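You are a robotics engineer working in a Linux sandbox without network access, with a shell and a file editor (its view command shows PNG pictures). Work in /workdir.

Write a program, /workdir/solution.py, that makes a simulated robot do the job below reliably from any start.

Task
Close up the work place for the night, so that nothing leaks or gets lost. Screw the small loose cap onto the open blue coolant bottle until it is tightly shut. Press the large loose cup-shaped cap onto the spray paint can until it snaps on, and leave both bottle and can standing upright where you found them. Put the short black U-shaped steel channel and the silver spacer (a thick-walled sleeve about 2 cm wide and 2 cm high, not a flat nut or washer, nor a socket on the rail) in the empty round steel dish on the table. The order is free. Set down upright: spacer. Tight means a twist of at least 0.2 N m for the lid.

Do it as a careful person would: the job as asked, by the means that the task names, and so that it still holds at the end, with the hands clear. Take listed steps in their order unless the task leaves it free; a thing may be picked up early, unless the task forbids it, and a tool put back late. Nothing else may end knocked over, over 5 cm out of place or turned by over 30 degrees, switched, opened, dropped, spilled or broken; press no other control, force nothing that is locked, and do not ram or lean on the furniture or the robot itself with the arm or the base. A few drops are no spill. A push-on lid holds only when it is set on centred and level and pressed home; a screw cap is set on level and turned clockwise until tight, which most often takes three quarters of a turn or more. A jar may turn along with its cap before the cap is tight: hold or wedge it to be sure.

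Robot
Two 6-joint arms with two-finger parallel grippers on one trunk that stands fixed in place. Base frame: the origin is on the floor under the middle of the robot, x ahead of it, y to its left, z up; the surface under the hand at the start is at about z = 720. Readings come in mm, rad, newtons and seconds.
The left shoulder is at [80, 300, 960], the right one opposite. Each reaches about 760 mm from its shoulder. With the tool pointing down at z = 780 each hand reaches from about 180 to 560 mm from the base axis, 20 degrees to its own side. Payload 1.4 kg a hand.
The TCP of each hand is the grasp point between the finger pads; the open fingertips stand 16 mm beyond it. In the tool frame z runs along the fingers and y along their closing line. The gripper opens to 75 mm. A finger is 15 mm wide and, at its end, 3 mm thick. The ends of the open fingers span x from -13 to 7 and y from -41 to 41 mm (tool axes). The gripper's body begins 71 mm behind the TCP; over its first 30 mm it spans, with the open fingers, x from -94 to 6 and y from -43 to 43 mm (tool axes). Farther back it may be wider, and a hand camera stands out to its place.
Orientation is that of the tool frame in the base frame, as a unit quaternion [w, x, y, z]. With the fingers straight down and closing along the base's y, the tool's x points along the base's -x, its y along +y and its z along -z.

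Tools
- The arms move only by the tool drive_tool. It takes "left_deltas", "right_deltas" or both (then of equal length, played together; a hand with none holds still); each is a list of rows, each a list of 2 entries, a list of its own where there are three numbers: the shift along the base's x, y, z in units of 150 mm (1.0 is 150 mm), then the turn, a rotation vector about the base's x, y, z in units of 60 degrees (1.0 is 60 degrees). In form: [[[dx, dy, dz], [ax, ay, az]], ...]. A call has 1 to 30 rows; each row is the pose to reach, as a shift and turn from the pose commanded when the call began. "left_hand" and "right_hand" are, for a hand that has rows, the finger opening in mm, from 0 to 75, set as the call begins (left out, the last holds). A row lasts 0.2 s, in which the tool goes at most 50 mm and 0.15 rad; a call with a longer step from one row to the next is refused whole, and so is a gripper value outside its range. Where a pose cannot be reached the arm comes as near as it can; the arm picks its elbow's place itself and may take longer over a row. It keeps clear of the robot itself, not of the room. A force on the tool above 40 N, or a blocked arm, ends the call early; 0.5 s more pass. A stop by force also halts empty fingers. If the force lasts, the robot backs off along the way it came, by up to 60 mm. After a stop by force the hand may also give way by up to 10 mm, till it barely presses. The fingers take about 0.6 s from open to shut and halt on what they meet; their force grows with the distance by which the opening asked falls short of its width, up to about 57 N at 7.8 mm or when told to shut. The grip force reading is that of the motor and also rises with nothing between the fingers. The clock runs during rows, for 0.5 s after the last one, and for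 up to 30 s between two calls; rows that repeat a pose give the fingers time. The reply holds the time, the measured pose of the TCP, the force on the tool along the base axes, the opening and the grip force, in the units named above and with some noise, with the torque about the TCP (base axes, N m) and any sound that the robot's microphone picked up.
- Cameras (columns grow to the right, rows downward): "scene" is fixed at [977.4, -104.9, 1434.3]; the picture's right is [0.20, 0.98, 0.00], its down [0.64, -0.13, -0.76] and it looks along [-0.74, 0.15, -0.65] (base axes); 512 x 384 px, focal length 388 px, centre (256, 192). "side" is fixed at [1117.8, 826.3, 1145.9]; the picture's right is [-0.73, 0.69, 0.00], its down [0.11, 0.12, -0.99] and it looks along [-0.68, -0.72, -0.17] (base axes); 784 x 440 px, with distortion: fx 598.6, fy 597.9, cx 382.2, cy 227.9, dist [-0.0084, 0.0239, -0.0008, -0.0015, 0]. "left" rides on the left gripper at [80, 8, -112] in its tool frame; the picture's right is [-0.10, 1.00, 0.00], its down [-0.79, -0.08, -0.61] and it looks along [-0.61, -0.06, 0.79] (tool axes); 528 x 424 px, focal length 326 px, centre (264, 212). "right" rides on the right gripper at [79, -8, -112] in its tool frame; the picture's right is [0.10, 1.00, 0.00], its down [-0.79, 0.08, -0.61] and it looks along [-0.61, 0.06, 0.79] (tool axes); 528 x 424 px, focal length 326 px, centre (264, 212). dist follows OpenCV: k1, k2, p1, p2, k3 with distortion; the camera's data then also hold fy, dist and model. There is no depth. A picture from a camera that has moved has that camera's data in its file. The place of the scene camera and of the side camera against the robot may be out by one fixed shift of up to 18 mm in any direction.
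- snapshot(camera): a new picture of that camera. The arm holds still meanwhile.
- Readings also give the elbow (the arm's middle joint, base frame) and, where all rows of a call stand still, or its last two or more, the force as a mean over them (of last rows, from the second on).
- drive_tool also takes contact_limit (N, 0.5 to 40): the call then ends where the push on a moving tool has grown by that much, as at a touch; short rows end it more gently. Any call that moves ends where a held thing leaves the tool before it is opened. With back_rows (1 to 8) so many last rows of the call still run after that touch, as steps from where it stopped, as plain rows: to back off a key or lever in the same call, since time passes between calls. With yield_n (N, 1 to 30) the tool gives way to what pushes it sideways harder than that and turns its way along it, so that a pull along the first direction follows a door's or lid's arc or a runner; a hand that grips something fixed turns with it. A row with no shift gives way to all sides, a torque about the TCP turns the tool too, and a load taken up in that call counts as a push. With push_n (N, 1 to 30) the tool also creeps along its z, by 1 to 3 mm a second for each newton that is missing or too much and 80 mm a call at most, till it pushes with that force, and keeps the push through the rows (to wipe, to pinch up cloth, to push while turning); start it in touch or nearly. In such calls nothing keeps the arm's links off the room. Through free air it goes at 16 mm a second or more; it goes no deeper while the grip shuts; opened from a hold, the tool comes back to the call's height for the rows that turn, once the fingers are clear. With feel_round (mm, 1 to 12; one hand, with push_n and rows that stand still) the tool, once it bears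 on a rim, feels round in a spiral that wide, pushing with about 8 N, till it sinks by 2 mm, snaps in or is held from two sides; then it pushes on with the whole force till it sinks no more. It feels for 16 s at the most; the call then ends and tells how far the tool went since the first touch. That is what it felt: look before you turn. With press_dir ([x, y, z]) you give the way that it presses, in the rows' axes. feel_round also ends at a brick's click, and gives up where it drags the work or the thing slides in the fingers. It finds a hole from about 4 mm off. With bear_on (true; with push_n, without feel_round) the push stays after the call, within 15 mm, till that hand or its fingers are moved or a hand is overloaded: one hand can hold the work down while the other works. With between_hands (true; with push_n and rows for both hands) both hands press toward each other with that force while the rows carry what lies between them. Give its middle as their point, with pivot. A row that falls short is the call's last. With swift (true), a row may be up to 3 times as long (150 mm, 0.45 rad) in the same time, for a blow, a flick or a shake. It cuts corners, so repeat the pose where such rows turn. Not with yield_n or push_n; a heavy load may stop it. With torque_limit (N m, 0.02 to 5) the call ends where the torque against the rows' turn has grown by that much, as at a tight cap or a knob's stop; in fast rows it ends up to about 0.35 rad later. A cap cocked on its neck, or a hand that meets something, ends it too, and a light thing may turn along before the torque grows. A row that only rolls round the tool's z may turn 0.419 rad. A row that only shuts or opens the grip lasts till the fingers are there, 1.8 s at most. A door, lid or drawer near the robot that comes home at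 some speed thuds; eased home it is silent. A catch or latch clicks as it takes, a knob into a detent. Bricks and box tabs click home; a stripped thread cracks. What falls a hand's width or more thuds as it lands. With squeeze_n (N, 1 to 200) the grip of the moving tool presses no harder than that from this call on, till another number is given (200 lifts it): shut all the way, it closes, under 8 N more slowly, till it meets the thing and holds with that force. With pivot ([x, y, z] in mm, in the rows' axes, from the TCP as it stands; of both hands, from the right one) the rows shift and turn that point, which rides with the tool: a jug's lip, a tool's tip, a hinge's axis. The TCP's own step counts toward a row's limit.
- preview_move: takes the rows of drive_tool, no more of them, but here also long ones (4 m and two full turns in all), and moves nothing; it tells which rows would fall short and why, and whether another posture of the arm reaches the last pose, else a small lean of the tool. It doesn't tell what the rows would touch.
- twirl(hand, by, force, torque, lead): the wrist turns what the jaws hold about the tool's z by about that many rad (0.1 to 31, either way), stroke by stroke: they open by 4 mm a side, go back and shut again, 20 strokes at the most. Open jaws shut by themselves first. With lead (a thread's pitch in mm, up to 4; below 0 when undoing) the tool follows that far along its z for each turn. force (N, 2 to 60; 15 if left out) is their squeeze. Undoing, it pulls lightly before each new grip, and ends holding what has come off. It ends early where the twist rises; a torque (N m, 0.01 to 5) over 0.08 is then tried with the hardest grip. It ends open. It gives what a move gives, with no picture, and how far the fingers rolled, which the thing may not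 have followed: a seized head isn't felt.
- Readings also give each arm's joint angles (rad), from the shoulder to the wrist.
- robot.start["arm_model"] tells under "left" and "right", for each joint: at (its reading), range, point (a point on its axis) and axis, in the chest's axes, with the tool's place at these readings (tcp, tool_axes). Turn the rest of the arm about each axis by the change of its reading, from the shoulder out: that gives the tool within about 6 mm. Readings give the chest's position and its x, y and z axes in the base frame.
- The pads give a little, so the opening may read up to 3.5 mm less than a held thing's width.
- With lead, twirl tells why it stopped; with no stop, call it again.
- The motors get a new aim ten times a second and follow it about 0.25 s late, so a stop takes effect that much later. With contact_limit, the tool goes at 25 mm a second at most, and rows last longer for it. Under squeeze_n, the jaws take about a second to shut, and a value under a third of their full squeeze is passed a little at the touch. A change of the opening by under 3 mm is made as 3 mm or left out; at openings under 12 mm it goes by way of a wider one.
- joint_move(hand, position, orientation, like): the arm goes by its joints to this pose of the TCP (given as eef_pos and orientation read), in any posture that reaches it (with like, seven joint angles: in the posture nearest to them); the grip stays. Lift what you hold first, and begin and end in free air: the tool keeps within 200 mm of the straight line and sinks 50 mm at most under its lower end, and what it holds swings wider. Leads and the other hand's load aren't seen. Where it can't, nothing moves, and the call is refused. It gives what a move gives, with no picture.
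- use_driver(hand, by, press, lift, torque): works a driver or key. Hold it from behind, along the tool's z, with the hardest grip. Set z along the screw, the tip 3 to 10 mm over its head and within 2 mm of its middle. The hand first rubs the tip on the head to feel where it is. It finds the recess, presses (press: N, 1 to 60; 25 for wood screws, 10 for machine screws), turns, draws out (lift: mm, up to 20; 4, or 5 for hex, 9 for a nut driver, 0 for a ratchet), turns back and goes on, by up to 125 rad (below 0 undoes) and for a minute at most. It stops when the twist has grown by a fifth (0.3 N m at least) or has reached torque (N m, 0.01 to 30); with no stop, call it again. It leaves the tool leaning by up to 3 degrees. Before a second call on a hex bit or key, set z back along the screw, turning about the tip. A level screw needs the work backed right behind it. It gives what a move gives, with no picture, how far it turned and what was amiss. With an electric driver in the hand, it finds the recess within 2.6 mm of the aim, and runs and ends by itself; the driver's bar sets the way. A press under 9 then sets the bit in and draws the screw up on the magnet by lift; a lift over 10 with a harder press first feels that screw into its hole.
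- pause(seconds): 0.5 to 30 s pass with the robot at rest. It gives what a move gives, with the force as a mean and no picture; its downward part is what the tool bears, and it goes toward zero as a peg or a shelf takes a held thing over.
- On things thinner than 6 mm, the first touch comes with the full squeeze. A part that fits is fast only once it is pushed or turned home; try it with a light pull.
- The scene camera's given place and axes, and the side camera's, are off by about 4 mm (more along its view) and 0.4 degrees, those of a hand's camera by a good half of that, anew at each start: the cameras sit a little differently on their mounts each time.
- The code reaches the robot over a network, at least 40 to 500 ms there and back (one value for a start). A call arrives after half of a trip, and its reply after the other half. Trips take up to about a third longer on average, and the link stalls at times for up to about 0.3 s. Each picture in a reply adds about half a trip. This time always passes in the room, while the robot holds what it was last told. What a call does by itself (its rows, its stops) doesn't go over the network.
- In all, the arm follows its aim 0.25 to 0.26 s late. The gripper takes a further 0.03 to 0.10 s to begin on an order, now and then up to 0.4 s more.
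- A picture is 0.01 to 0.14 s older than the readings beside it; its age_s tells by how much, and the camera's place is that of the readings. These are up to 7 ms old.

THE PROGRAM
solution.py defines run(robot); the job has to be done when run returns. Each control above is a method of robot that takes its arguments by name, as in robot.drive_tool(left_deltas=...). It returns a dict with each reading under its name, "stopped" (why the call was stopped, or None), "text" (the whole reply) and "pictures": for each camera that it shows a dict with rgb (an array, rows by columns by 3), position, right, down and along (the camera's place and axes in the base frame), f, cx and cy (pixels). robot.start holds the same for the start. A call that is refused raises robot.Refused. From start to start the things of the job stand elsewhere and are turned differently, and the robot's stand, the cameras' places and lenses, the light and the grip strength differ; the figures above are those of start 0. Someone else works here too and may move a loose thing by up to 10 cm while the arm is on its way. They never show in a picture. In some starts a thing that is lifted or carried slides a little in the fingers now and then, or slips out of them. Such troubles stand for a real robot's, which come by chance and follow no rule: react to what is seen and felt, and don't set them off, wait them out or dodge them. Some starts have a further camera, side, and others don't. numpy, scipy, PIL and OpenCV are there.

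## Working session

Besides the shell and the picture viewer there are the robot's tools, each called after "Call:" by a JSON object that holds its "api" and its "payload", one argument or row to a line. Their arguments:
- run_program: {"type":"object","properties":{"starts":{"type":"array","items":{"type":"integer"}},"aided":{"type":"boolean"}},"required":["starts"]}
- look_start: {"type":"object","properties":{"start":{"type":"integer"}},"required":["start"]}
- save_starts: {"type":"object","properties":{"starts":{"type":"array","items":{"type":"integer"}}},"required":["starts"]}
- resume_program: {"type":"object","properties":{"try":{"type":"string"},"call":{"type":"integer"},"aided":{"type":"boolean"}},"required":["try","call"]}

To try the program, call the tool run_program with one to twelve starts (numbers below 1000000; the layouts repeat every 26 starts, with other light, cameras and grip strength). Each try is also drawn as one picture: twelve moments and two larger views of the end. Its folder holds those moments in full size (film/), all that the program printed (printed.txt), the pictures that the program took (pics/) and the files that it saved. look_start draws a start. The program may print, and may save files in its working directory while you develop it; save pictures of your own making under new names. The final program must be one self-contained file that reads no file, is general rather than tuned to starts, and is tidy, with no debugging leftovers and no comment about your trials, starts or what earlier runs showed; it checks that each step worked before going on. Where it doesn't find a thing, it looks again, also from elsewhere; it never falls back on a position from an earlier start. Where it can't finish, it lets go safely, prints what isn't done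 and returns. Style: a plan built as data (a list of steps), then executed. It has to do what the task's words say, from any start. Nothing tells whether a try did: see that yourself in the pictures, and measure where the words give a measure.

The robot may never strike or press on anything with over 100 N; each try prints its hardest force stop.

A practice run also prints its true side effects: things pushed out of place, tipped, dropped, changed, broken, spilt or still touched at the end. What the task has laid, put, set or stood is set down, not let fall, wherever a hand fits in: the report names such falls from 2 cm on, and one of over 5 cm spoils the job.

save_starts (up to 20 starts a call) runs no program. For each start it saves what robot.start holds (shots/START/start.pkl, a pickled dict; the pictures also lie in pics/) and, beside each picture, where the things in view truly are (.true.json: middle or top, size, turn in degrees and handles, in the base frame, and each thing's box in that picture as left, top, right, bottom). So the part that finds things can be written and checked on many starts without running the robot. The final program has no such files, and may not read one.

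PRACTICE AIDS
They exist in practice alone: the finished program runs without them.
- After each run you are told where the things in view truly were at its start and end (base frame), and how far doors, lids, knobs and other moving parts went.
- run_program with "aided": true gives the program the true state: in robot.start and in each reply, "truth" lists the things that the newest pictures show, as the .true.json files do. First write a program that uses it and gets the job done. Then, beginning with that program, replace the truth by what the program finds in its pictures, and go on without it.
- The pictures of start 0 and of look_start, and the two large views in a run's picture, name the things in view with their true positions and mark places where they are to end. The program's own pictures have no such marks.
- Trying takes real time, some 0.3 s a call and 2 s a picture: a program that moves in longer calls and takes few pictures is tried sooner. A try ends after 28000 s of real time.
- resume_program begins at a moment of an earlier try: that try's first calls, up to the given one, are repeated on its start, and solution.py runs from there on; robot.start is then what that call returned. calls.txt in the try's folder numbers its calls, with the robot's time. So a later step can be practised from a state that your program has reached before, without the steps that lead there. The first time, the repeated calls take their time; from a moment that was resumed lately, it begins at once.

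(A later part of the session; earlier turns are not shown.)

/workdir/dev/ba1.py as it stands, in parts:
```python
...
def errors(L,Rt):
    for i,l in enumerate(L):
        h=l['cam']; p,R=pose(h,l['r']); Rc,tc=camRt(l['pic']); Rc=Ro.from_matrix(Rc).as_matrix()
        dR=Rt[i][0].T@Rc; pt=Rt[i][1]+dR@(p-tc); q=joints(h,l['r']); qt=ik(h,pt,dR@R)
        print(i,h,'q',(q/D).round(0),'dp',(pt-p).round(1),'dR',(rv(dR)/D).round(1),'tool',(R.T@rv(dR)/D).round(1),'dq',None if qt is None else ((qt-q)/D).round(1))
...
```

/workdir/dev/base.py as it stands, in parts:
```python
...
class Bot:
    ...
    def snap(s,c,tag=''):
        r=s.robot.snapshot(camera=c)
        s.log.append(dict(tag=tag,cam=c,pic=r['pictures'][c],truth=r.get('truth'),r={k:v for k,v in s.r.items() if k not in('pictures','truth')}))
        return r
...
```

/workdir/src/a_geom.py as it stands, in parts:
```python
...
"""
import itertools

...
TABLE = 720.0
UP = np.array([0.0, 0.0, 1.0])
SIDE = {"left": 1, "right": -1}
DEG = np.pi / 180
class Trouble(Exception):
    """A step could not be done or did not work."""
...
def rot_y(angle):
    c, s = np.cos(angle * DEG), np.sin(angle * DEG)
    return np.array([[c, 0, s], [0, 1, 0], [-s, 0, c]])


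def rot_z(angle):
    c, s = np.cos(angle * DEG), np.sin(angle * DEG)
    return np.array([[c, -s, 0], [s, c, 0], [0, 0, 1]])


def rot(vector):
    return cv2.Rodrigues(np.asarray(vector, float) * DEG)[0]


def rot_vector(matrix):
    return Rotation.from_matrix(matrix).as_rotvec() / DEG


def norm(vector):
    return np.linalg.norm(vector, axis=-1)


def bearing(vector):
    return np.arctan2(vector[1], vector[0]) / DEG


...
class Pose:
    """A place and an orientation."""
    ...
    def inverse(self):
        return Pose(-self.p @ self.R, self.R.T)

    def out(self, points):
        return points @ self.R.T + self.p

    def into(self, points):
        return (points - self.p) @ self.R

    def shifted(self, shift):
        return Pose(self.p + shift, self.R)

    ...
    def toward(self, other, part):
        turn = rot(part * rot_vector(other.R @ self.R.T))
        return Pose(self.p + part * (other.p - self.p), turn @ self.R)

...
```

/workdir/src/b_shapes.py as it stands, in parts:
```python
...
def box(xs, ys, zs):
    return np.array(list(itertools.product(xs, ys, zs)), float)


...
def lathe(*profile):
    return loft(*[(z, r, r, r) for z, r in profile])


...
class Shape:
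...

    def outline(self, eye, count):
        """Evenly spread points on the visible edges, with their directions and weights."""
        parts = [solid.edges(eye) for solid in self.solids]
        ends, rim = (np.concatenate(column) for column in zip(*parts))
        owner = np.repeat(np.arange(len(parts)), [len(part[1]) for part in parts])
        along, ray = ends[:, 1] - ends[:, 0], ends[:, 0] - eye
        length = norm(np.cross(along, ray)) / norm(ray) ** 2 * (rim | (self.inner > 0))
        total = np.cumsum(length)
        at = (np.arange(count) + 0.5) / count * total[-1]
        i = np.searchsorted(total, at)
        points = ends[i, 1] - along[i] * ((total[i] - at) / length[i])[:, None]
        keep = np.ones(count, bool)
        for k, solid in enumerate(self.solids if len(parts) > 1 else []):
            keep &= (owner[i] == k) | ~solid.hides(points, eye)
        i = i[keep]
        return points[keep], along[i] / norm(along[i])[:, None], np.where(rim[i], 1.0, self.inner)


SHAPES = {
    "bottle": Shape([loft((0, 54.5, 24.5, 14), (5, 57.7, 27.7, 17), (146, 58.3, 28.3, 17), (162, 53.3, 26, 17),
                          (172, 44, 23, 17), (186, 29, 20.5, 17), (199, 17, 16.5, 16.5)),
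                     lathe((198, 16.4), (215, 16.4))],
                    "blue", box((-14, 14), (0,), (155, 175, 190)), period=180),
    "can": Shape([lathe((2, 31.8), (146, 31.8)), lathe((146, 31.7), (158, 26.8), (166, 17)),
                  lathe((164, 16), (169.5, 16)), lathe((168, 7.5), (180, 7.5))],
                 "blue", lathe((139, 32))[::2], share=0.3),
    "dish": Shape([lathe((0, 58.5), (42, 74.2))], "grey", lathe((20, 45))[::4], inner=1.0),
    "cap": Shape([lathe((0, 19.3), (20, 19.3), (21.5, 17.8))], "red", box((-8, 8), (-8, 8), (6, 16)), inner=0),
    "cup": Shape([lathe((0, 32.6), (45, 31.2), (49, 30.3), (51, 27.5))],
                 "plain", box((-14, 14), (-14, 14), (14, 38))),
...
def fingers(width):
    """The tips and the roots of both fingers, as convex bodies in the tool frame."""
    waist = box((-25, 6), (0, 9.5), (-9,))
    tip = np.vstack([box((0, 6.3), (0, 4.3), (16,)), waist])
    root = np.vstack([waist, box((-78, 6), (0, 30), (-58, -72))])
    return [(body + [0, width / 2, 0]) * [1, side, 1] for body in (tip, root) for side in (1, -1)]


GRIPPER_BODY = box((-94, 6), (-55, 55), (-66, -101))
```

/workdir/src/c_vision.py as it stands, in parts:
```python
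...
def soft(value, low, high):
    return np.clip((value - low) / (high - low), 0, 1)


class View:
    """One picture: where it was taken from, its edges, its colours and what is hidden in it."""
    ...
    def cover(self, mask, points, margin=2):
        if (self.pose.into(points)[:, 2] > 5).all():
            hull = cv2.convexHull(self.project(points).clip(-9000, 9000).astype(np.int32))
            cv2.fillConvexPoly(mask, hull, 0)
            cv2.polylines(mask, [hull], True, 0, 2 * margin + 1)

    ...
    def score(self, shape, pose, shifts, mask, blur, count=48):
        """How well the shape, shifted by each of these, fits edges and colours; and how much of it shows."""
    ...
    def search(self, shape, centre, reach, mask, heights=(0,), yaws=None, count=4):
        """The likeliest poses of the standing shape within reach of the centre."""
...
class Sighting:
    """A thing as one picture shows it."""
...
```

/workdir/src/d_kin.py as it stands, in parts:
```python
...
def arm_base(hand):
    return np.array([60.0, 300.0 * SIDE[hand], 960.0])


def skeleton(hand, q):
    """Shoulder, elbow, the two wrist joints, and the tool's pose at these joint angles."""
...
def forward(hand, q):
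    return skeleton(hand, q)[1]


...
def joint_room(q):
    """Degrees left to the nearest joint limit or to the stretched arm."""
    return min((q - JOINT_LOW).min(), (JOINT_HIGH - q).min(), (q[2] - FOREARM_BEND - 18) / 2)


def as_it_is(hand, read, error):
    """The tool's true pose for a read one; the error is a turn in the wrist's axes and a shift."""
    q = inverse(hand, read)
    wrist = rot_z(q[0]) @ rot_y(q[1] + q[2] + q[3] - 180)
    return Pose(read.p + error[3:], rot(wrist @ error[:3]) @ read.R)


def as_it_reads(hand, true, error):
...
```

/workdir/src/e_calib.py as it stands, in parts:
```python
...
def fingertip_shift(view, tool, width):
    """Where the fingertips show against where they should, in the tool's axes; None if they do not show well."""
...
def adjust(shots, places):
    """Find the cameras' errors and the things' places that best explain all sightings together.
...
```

```bash
cd /workdir; python - <<'EOF'
s=open('src/b_shapes.py').read()
s=s.replace('lathe((0, 58.5), (42, 74.2))','lathe((0, 55.5), (42, 74.4))').replace('(158, 26.8), (166, 17)','(158, 25.6), (166, 17)').replace('(168, 7.5), (180, 7.5)','(168, 7.2), (178.5, 7)').replace('(215, 16.4)','(214.6, 16.3)')
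s=s.replace('lathe((0, 32.6), (45, 31.2), (49, 30.3), (51, 27.5))','lathe((0, 32.4), (46, 30.5), (50, 29.6), (51.5, 27.5))')
s=s.replace('''    def outline(self, eye, count):''','''    def distance(self, points):
        return np.min([(points @ solid.planes[:, :3].T + solid.planes[:, 3]).max(1) for solid in self.solids], axis=0)

    def outline(self, eye, count):''')
open('src/b_shapes.py','w').write(s)
EOF
cat > src/f_arm.py <<'EOF'
# ---------------------------------------------------------------- one arm

PINCH = np.array([-3.0, 0.0, 5.0])      # the middle of the pads, in the tool frame
OPEN = 75.0
DITHER = (0.8, 0.8, -0.8, -0.8)
FADE = (1.1, 1.1, -1, -1, 0.8, 0.8, -0.65, -0.65, 0.5, 0.5, -0.35, -0.35, 0.2, 0)


def tool_at(point, heading, tilt):
    """The tool's pose that has the middle of the pads at this point."""
    R = aim(heading, tilt)
    return Pose(point - R @ PINCH, R)


@functools.lru_cache(maxsize=None)
def hand_balls(width):
    """Balls (x, y, z, radius) that cover the gripper and its camera, in the tool frame."""
    balls = [(x, side * (width / 2 + y), z, r) for side in (1, -1) for x, y, z, r in (
        (3, 2, 13, 4), (2, 4, 0, 5), (-10, 4, 0, 5), (0, 7, -16, 8), (-24, 7, -16, 8), (-3, 11, -36, 11),
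        (-25, 11, -36, 11), (-44, 11, -36, 11), (-7, 16, -60, 15), (-36, 16, -60, 15), (-66, 16, -60, 15))]
    balls += [(x, y, -86, 19) for x in (-10, -44, -78) for y in (-40, 0, 40)]
    balls += [(-44, 0, -125, 38), (10, 0, -122, 14), (45, 0, -122, 14), (86, -10, -120, 22), (86, 10, -120, 22)]
    return np.array(balls, float)


def arm_balls(hand, q, width, load=None):
    """Balls that cover the whole arm and what it holds, in the base frame."""
    (shoulder, elbow, knuckle, wrist), tool = skeleton(hand, q)
    motor = wrist + rot_z(q[0]) @ rot_y(q[1] + q[2] + q[3] - 180) @ [55, 0, 0]
    links = [knuckle + (elbow - knuckle) * k for k in (0.2, 0.4, 0.6, 0.8, 1.0)] + [(shoulder + elbow) / 2]
    local = hand_balls(round(width))
    if load:
        points = SHAPES[load.name].points[::5]
        local = np.vstack([local, np.c_[load.pose.out(points), np.ones(len(points))]])
    return np.vstack([np.c_[tool.out(local[:, :3]), local[:, 3]],
                      np.c_[[wrist, motor, knuckle] + links, [42, 42, 46] + [42] * 6]])


class Load:
    """A held thing and its pose in the tool frame."""

    def __init__(self, name, pose):
        self.name, self.pose = name, pose


class Arm:
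    """Drives one arm. Poses are true ones; the arm's calibrated error is taken off here."""

    def __init__(self, robot, hand):
        self.robot, self.hand = robot, hand
        self.reading = robot.start
        self.command = self.read
        self.error = np.zeros(6)
        self.given_mount = self.mount = None
        self.load = None
        self.heard = ""

    def value(self, name):
        return np.array(self.reading[f"{self.hand}_{name}"], float)

    @property
    def read(self):
        return Pose(self.value("eef_pos"), Rotation.from_quat(np.roll(self.value("orientation"), -1)).as_matrix())

    @property
    def pose(self):
        return as_it_is(self.hand, self.read, self.error)

    @property
    def goal(self):
        return as_it_is(self.hand, self.command, self.error)

    @property
    def width(self):
        return float(self.value("width"))

    def joints(self, pose):
        return inverse(self.hand, as_it_reads(self.hand, pose, self.error))

    def reaches(self, pose):
        return joint_room(self.joints(pose)) > 1

    def heading_to(self, point):
        return bearing(point - arm_base(self.hand))

    def send(self, angles, may_stop=False, **options):
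        """Pass through these joint angles, a row each, with rows in between where a step is too long."""
        poses, last = [], self.command
        for pose in (forward(self.hand, q) for q in angles):
            count = int(max(norm(pose.p - last.p) / 46, norm(rot_vector(pose.R @ last.R.T)) / 8)) + 1
            poses += [last.toward(pose, (k + 1) / count) for k in range(count)]
            last = pose
        for first in range(0, len(poses), 30):
            part = poses[first:first + 30]
            rows = [[((pose.p - self.command.p) / 150).tolist(), (rot_vector(pose.R @ self.command.R.T) / 60).tolist()]
                    for pose in part]
            self.reading = self.robot.drive_tool(**{f"{self.hand}_deltas": rows}, **options)
            self.heard += " ".join(line for line in self.reading["text"].splitlines() if "heard" in line)
            self.command = self.read if self.reading["stopped"] else part[-1]
            if self.reading["stopped"]:
                if may_stop:
                    return
                raise Trouble(f"the {self.hand} arm {self.reading['stopped']}")

    def steps_to(self, goal, step):
        start = self.goal
        count = int(max(norm(goal.p - start.p) / step, norm(rot_vector(goal.R @ start.R.T)) / 5)) + 1
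        return [self.joints(start.toward(goal, (k + 1) / count)) for k in range(count)]

    def line(self, goal, step=20, **options):
        self.send(self.steps_to(goal, step), **options)

    def swing(self, q):
        """Go to these joint angles, easing in and out."""
        start = inverse(self.hand, self.command)
        way = norm(forward(self.hand, q).p - self.command.p)
        count = int(max(abs(q - start).max() / 4, way / 26)) + 2
        self.send([start + (q - start) * (1 - np.cos(np.pi * (k + 1) / count)) / 2 for k in range(count)])

    def settle(self, goal, shake=1.0, free=True):
        """Go to the goal while rocking the joints through their friction, so that the tool ends on it."""
        steps = self.steps_to(goal, 7)
        rocks = [DITHER[k % 4] for k in range(len(steps))] + list(FADE)
        self.send([q + shake * rock * JOINT_PLAY for q, rock in zip(steps + steps[-1:] * len(FADE), rocks)])
        if free:
            self.command = self.read

    def place_exactly(self, goal, shake=1.0):
        for _ in range(3):
            self.settle(goal, shake)
            if norm(self.pose.p - goal.p) < 1.5:
                return

    def press(self, pose, force):
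        """Push down with this force at this pose, bending each joint by just its share of the load."""
        q = self.joints(pose)
        drops = [forward(self.hand, q).p[2] - forward(self.hand, q + 0.01 * axis).p[2] for axis in np.eye(6)]
        torque = force * np.array(drops) / 1000 / (0.01 * DEG)
        target, start = q + torque / JOINT_STIFFNESS / DEG, inverse(self.hand, self.command)
        self.send([start + (target - start) * k for k in (0.33, 0.67, 1, 1)])

    def stay(self, **options):
        self.send([inverse(self.hand, self.command)], **options)

    def shut(self, squeeze):
        self.stay(**{f"{self.hand}_hand": 0, "squeeze_n": squeeze})
        self.stay()

    def open(self, width=OPEN):
        self.stay(**{f"{self.hand}_hand": min(width, OPEN)})
        self.load = None

    def balls(self):
        return arm_balls(self.hand, inverse(self.hand, self.pose), self.width, self.load)


EOF
sed -i 's/^import itertools/import functools\nimport heapq\nimport itertools/' src/a_geom.py
cat > src/g_room.py <<'EOF'
# ---------------------------------------------------------------- the room: what is where, and ways through it

MARGIN = 25.0
LOOKOUTS = ((0, 220, 1020, 12), (-35, 280, 1020, 12), (-12, 380, 1020, 18))    # inward swing, reach, height, tilt
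WORK_AREA = np.array([480.0, 0.0, TABLE]), 520
SURE = 0.55


def lookout(hand, swing, reach, height, tilt):
    heading = SIDE[hand] * swing
    return Pose(np.r_[arm_base(hand)[:2], height] + rot_z(heading) @ [reach, 0, 0], aim(heading, tilt))


def standing(pose, height=TABLE):
    return Pose(np.r_[pose.p[:2], height], rot_z(pose.yaw))


def within_reach(point):
    return point[0] > 240 and min(norm((point - arm_base(hand))[:2]) for hand in SIDE) < 720


class Room:
    """Knows where the things and the arms are, looks for things, and finds free ways for the arms."""

    def __init__(self, robot):
        self.robot = robot
        self.arms = {hand: Arm(robot, hand) for hand in SIDE}
        self.places = {}
        self.scene_error = np.zeros(6)

    def other(self, arm):
        return self.arms["right" if arm.hand == "left" else "left"]

    # ---- pictures

    def take(self, camera):
        view = View(self.robot.snapshot(camera=camera)["pictures"][camera])
        view.camera, view.given = camera, view.pose
        if camera in SIDE:
            arm = self.arms[camera]
            view.width = arm.width
            if arm.mount is None:
                arm.given_mount = arm.mount = arm.read.inverse() @ view.given
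        self.correct(view)
        return view

    def correct(self, view):
        """Set the view's pose by the calibration and mask the gripper in it."""
        if view.camera == "scene":
            view.read, view.mount = view.given, Pose(np.zeros(3))
            view.pose = Pose(view.given.p + self.scene_error[3:], rot(self.scene_error[:3]) @ view.given.R)
            return
        arm = self.arms[view.camera]
        view.read, view.mount = view.given @ arm.given_mount.inverse(), arm.mount
        view.tool = as_it_is(arm.hand, view.read, arm.error)
        view.pose = view.tool @ arm.mount
        view.open[:] = 1
        for body in fingers(view.width) + [GRIPPER_BODY]:
            view.cover(view.open, view.tool.out(body))

    def mask(self, view, name, point):
        """What the view shows of the surroundings of this point: not what tall things, loads or arms hide."""
        mask, far = view.open.copy(), norm((point - view.pose.p)[:2])
        fronts = [(other, self.places[other]) for other in ("bottle", "can") if other in self.places
                  and norm((self.places[other].p - view.pose.p)[:2]) < far - 20]
        for arm in self.arms.values():
            if arm.load:
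                fronts.append((arm.load.name, (view.tool if view.camera == arm.hand else arm.pose) @ arm.load.pose))
        for other, pose in fronts:
            for solid in SHAPES[other].solids if other != name else []:
                view.cover(mask, pose.out(solid.points))
        return mask

    def sight(self, view, name, guess, reach, spread=(3, 0), count=3, **options):
        """The best sightings of the thing around a guess; spread is how far its height and lean may be off."""
        shape, mask = SHAPES[name], self.mask(view, name, guess.p)
        spread = [25, 25, spread[0], spread[1], spread[1], 15 if shape.period else 0]
        found = [view.fit(shape, pose, mask, spread) for pose in view.search(shape, guess.p, reach, mask, count=count, **options)]
        return sorted(found, key=lambda seen: -seen.merit)

    def find(self, name, views):
        """Search the whole work area; the place that the views agree on best, or None."""
        centre, reach = WORK_AREA
        others = [pose.p for other, pose in self.places.items() if other not in (name, "dish")]
        best, top = None, 0
        for view in views:
            for seen in self.sight(view, name, Pose(centre), reach, count=6):
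                if seen.merit < 0.45 or not within_reach(seen.pose.p) or any(
                        norm((seen.pose.p - other)[:2]) < 25 for other in others):
                    continue
                votes = [seen] + [self.recheck(other, name, seen.pose) for other in views if other is not view]
                weights = np.array([soft(vote.shown, 0.3, 0.9) for vote in votes])
                agreement = (weights @ [vote.quality for vote in votes] + 0.1) / (weights.sum() + 0.25)
                if agreement > max(top, 0.5):
                    best, top = standing(seen.pose), agreement
        return best

    def recheck(self, view, name, pose):
        """What this view shows at a place that another view suggests."""
        found = self.sight(view, name, pose, 14, count=1, yaws=[pose.yaw])
        shown = view.score(SHAPES[name], pose, np.zeros((1, 3)), self.mask(view, name, pose.p), 0)[1][0]
        return found[0] if found else Sighting(pose, 0.0, shown, None)

    def tour(self):
        """Pictures from every lookout of both hands and, with the arms drawn back, from the fixed camera."""
        views = []
        for arm in self.arms.values():
            for spot in LOOKOUTS[::-1]:
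                self.travel(arm, lookout(arm.hand, *spot))
                views.append(self.take(arm.hand))
        return [self.take("scene")] + views

    def survey(self):
        """Calibrate cameras and arms on the things themselves, and find them all."""
        views = self.tour()
        for arm in self.arms.values():
            shifts = [fingertip_shift(view, view.tool, view.width) for view in views if view.camera == arm.hand]
            arm.mount = arm.mount.shifted(-np.median([s for s in shifts if s is not None] or [np.zeros(3)], axis=0))
        for view in views:
            self.correct(view)
        self.places = {}
        for name in ("bottle", "can", "dish", "cap", "cup", "channel"):
            pose = self.find(name, views[:1])
            if pose:
                self.places[name] = pose
        for rough in (True, False):
            shots = []
            for view in views:
                wide = dict(reach=85, heights=(-25, 0, 25)) if rough and view.camera in SIDE else dict(reach=22, count=1)
                found = {name: self.sight(view, name, pose, spread=(30, 4), yaws=[pose.yaw], **wide)[:1]
                         for name, pose in self.places.items()}
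                shots.append((view.camera, view.read, view.mount, view.pose,
                              {name: s[0] for name, s in found.items() if s and s[0].quality > SURE and s[0].shown > 0.6}))
            errors, self.places = adjust(shots, self.places)
            self.scene_error = errors["scene"]
            for arm in self.arms.values():
                arm.error = errors[arm.hand]
            for view in views:
                self.correct(view)
            for name in SHAPES if rough else []:
                pose = self.find(name, views)
                self.places.pop(name, None)
                if pose:
                    self.places[name] = pose

    def refind(self, name):
        """Find a thing that is not where it was, going round the lookouts."""
        self.places.pop(name, None)
        for _ in range(2):
            pose = self.find(name, self.tour())
            if pose:
                self.places[name] = pose
                return
        raise Trouble(f"the {name} is nowhere to be seen")

    def where(self, name):
        if name not in self.places:
            self.refind(name)
        return self.places[name]

    def look(self, arm, name, reach=25, shown=0.45):
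        """Measure a thing's place with the hand's camera; False if it is not near where it was."""
        view, guess = self.take(arm.hand), self.places[name]
        for reach in (reach, 125):
            found = self.sight(view, name, guess, reach, count=3 if reach < 100 else 6)
            if found and found[0].quality > SURE and found[0].shown > shown:
                self.places[name] = found[0].pose
                return True
            shown = 0.7
        return False

    def look_at_load(self, arm):
        """Measure how the load sits in the fingers."""
        view, load = self.take(arm.hand), arm.load
        shape, mask = SHAPES[load.name], view.open
        start, line = view.tool @ load.pose, np.arange(-12, 12.1, 1.5)
        shifts = box(line, (0,), line) @ view.tool.R.T
        start = start.shifted(shifts[view.score(shape, start, shifts, mask, 2)[0].argmax()])
        seen = view.fit(shape, start, mask, [5, 5, 5, 3, 3, 3 if shape.period else 0])
        if seen.quality > 0.45:
            load.pose = view.tool.inverse() @ seen.pose
        return view

    # ---- free ways

    def clearance(self, arm, pose, width=OPEN, load=None, ignore=(), places=None, other=None):
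        """How far the arm at this pose stays from the things, the table and the other arm."""
        q = inverse(arm.hand, pose) if isinstance(pose, Pose) else pose
        balls = arm_balls(arm.hand, q, width, load)
        other = self.other(arm).balls() if other is None else other
        gaps = [norm(balls[:, None, :3] - other[:, :3]) - balls[:, 3:] - other[:, 3] - 10]
        if "table" not in ignore:
            gaps.append(balls[:, 2] - balls[:, 3] - TABLE - 10)
        gaps.append((balls[:, 2] - balls[:, 3] - TABLE - 25)[balls[:, 3] > 18])
        for name, place in (places or self.places).items():
            if name in ignore or load and name == load.name:
                continue
            local = place.into(balls[:, :3])
            if name == "dish" and "inside" in ignore:
                wall = np.array([norm(local[:, :2]) - 54, local[:, 2]]).T
                slope = np.array([19.0, 42.0])
                gaps.append(norm(wall - np.outer(np.clip(wall @ slope / (slope @ slope), 0, 1), slope)) - balls[:, 3])
            else:
                gaps.append(SHAPES[name].distance(local) - balls[:, 3])
        return min(gap.min() for gap in gaps)

    def route(self, arm, goal):
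        """Joint angles to pass on the shortest free way to the goal."""
        start, width, other = arm.goal, arm.width, self.other(arm).balls()
        poses = [start, goal, lookout(arm.hand, *LOOKOUTS[0])]
        for end, rise, back in itertools.product((start, goal), (0, 45, 110, 190, 270), (0, 70, 150)):
            inward = (arm_base(arm.hand) - end.p) * [1, 1, 0]
            poses.append(end.shifted(rise * UP + back * inward / norm(inward)))
            poses.append(tool_at(poses[-1].p, arm.heading_to(end.p), 20))
        poses[2:] = [pose for pose in poses[2:] if pose.p[2] < 1120 and arm.reaches(pose)]
        nodes = [inverse(arm.hand, pose) for pose in poses]
        gap = functools.partial(self.clearance, arm, width=width, load=arm.load, other=other)
        ends = [(start.p, gap(nodes[0])), (goal.p, gap(nodes[1]))]

        def length(i, j):
            return norm(poses[i].p - poses[j].p) + 1.5 * abs(nodes[i] - nodes[j]).max()

        def free(i, j):
            for part in np.linspace(0, 1, int(length(i, j) / 22) + 3)[1:]:
                q = nodes[i] + (nodes[j] - nodes[i]) * part
                tip = forward(arm.hand, q).p
                if gap(q) < min(MARGIN, *[room - 3 + 0.15 * norm(tip - end) for end, room in ends]):
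                    return False
            return True

        queue, reached = [(0, 0, (0,))], set()
        while queue:
            _, cost, way = heapq.heappop(queue)
            if way[-1] in reached or len(way) > 1 and not free(*way[-2:]):
                continue
            if way[-1] == 1:
                return [arm.joints(poses[i]) for i in way[1:]]
            reached.add(way[-1])
            for j in set(range(len(nodes))) - reached:
                total = cost + length(way[-1], j) + 40
                heapq.heappush(queue, (total + length(j, 1), total, way + (j,)))
        raise Trouble(f"the {arm.hand} arm has no free way")

    def travel(self, arm, goal):
        for q in self.route(arm, goal):
            arm.swing(q)

    def park(self, arm):
        self.travel(arm, lookout(arm.hand, *LOOKOUTS[0]))


EOF
```

```text
(no output)
```

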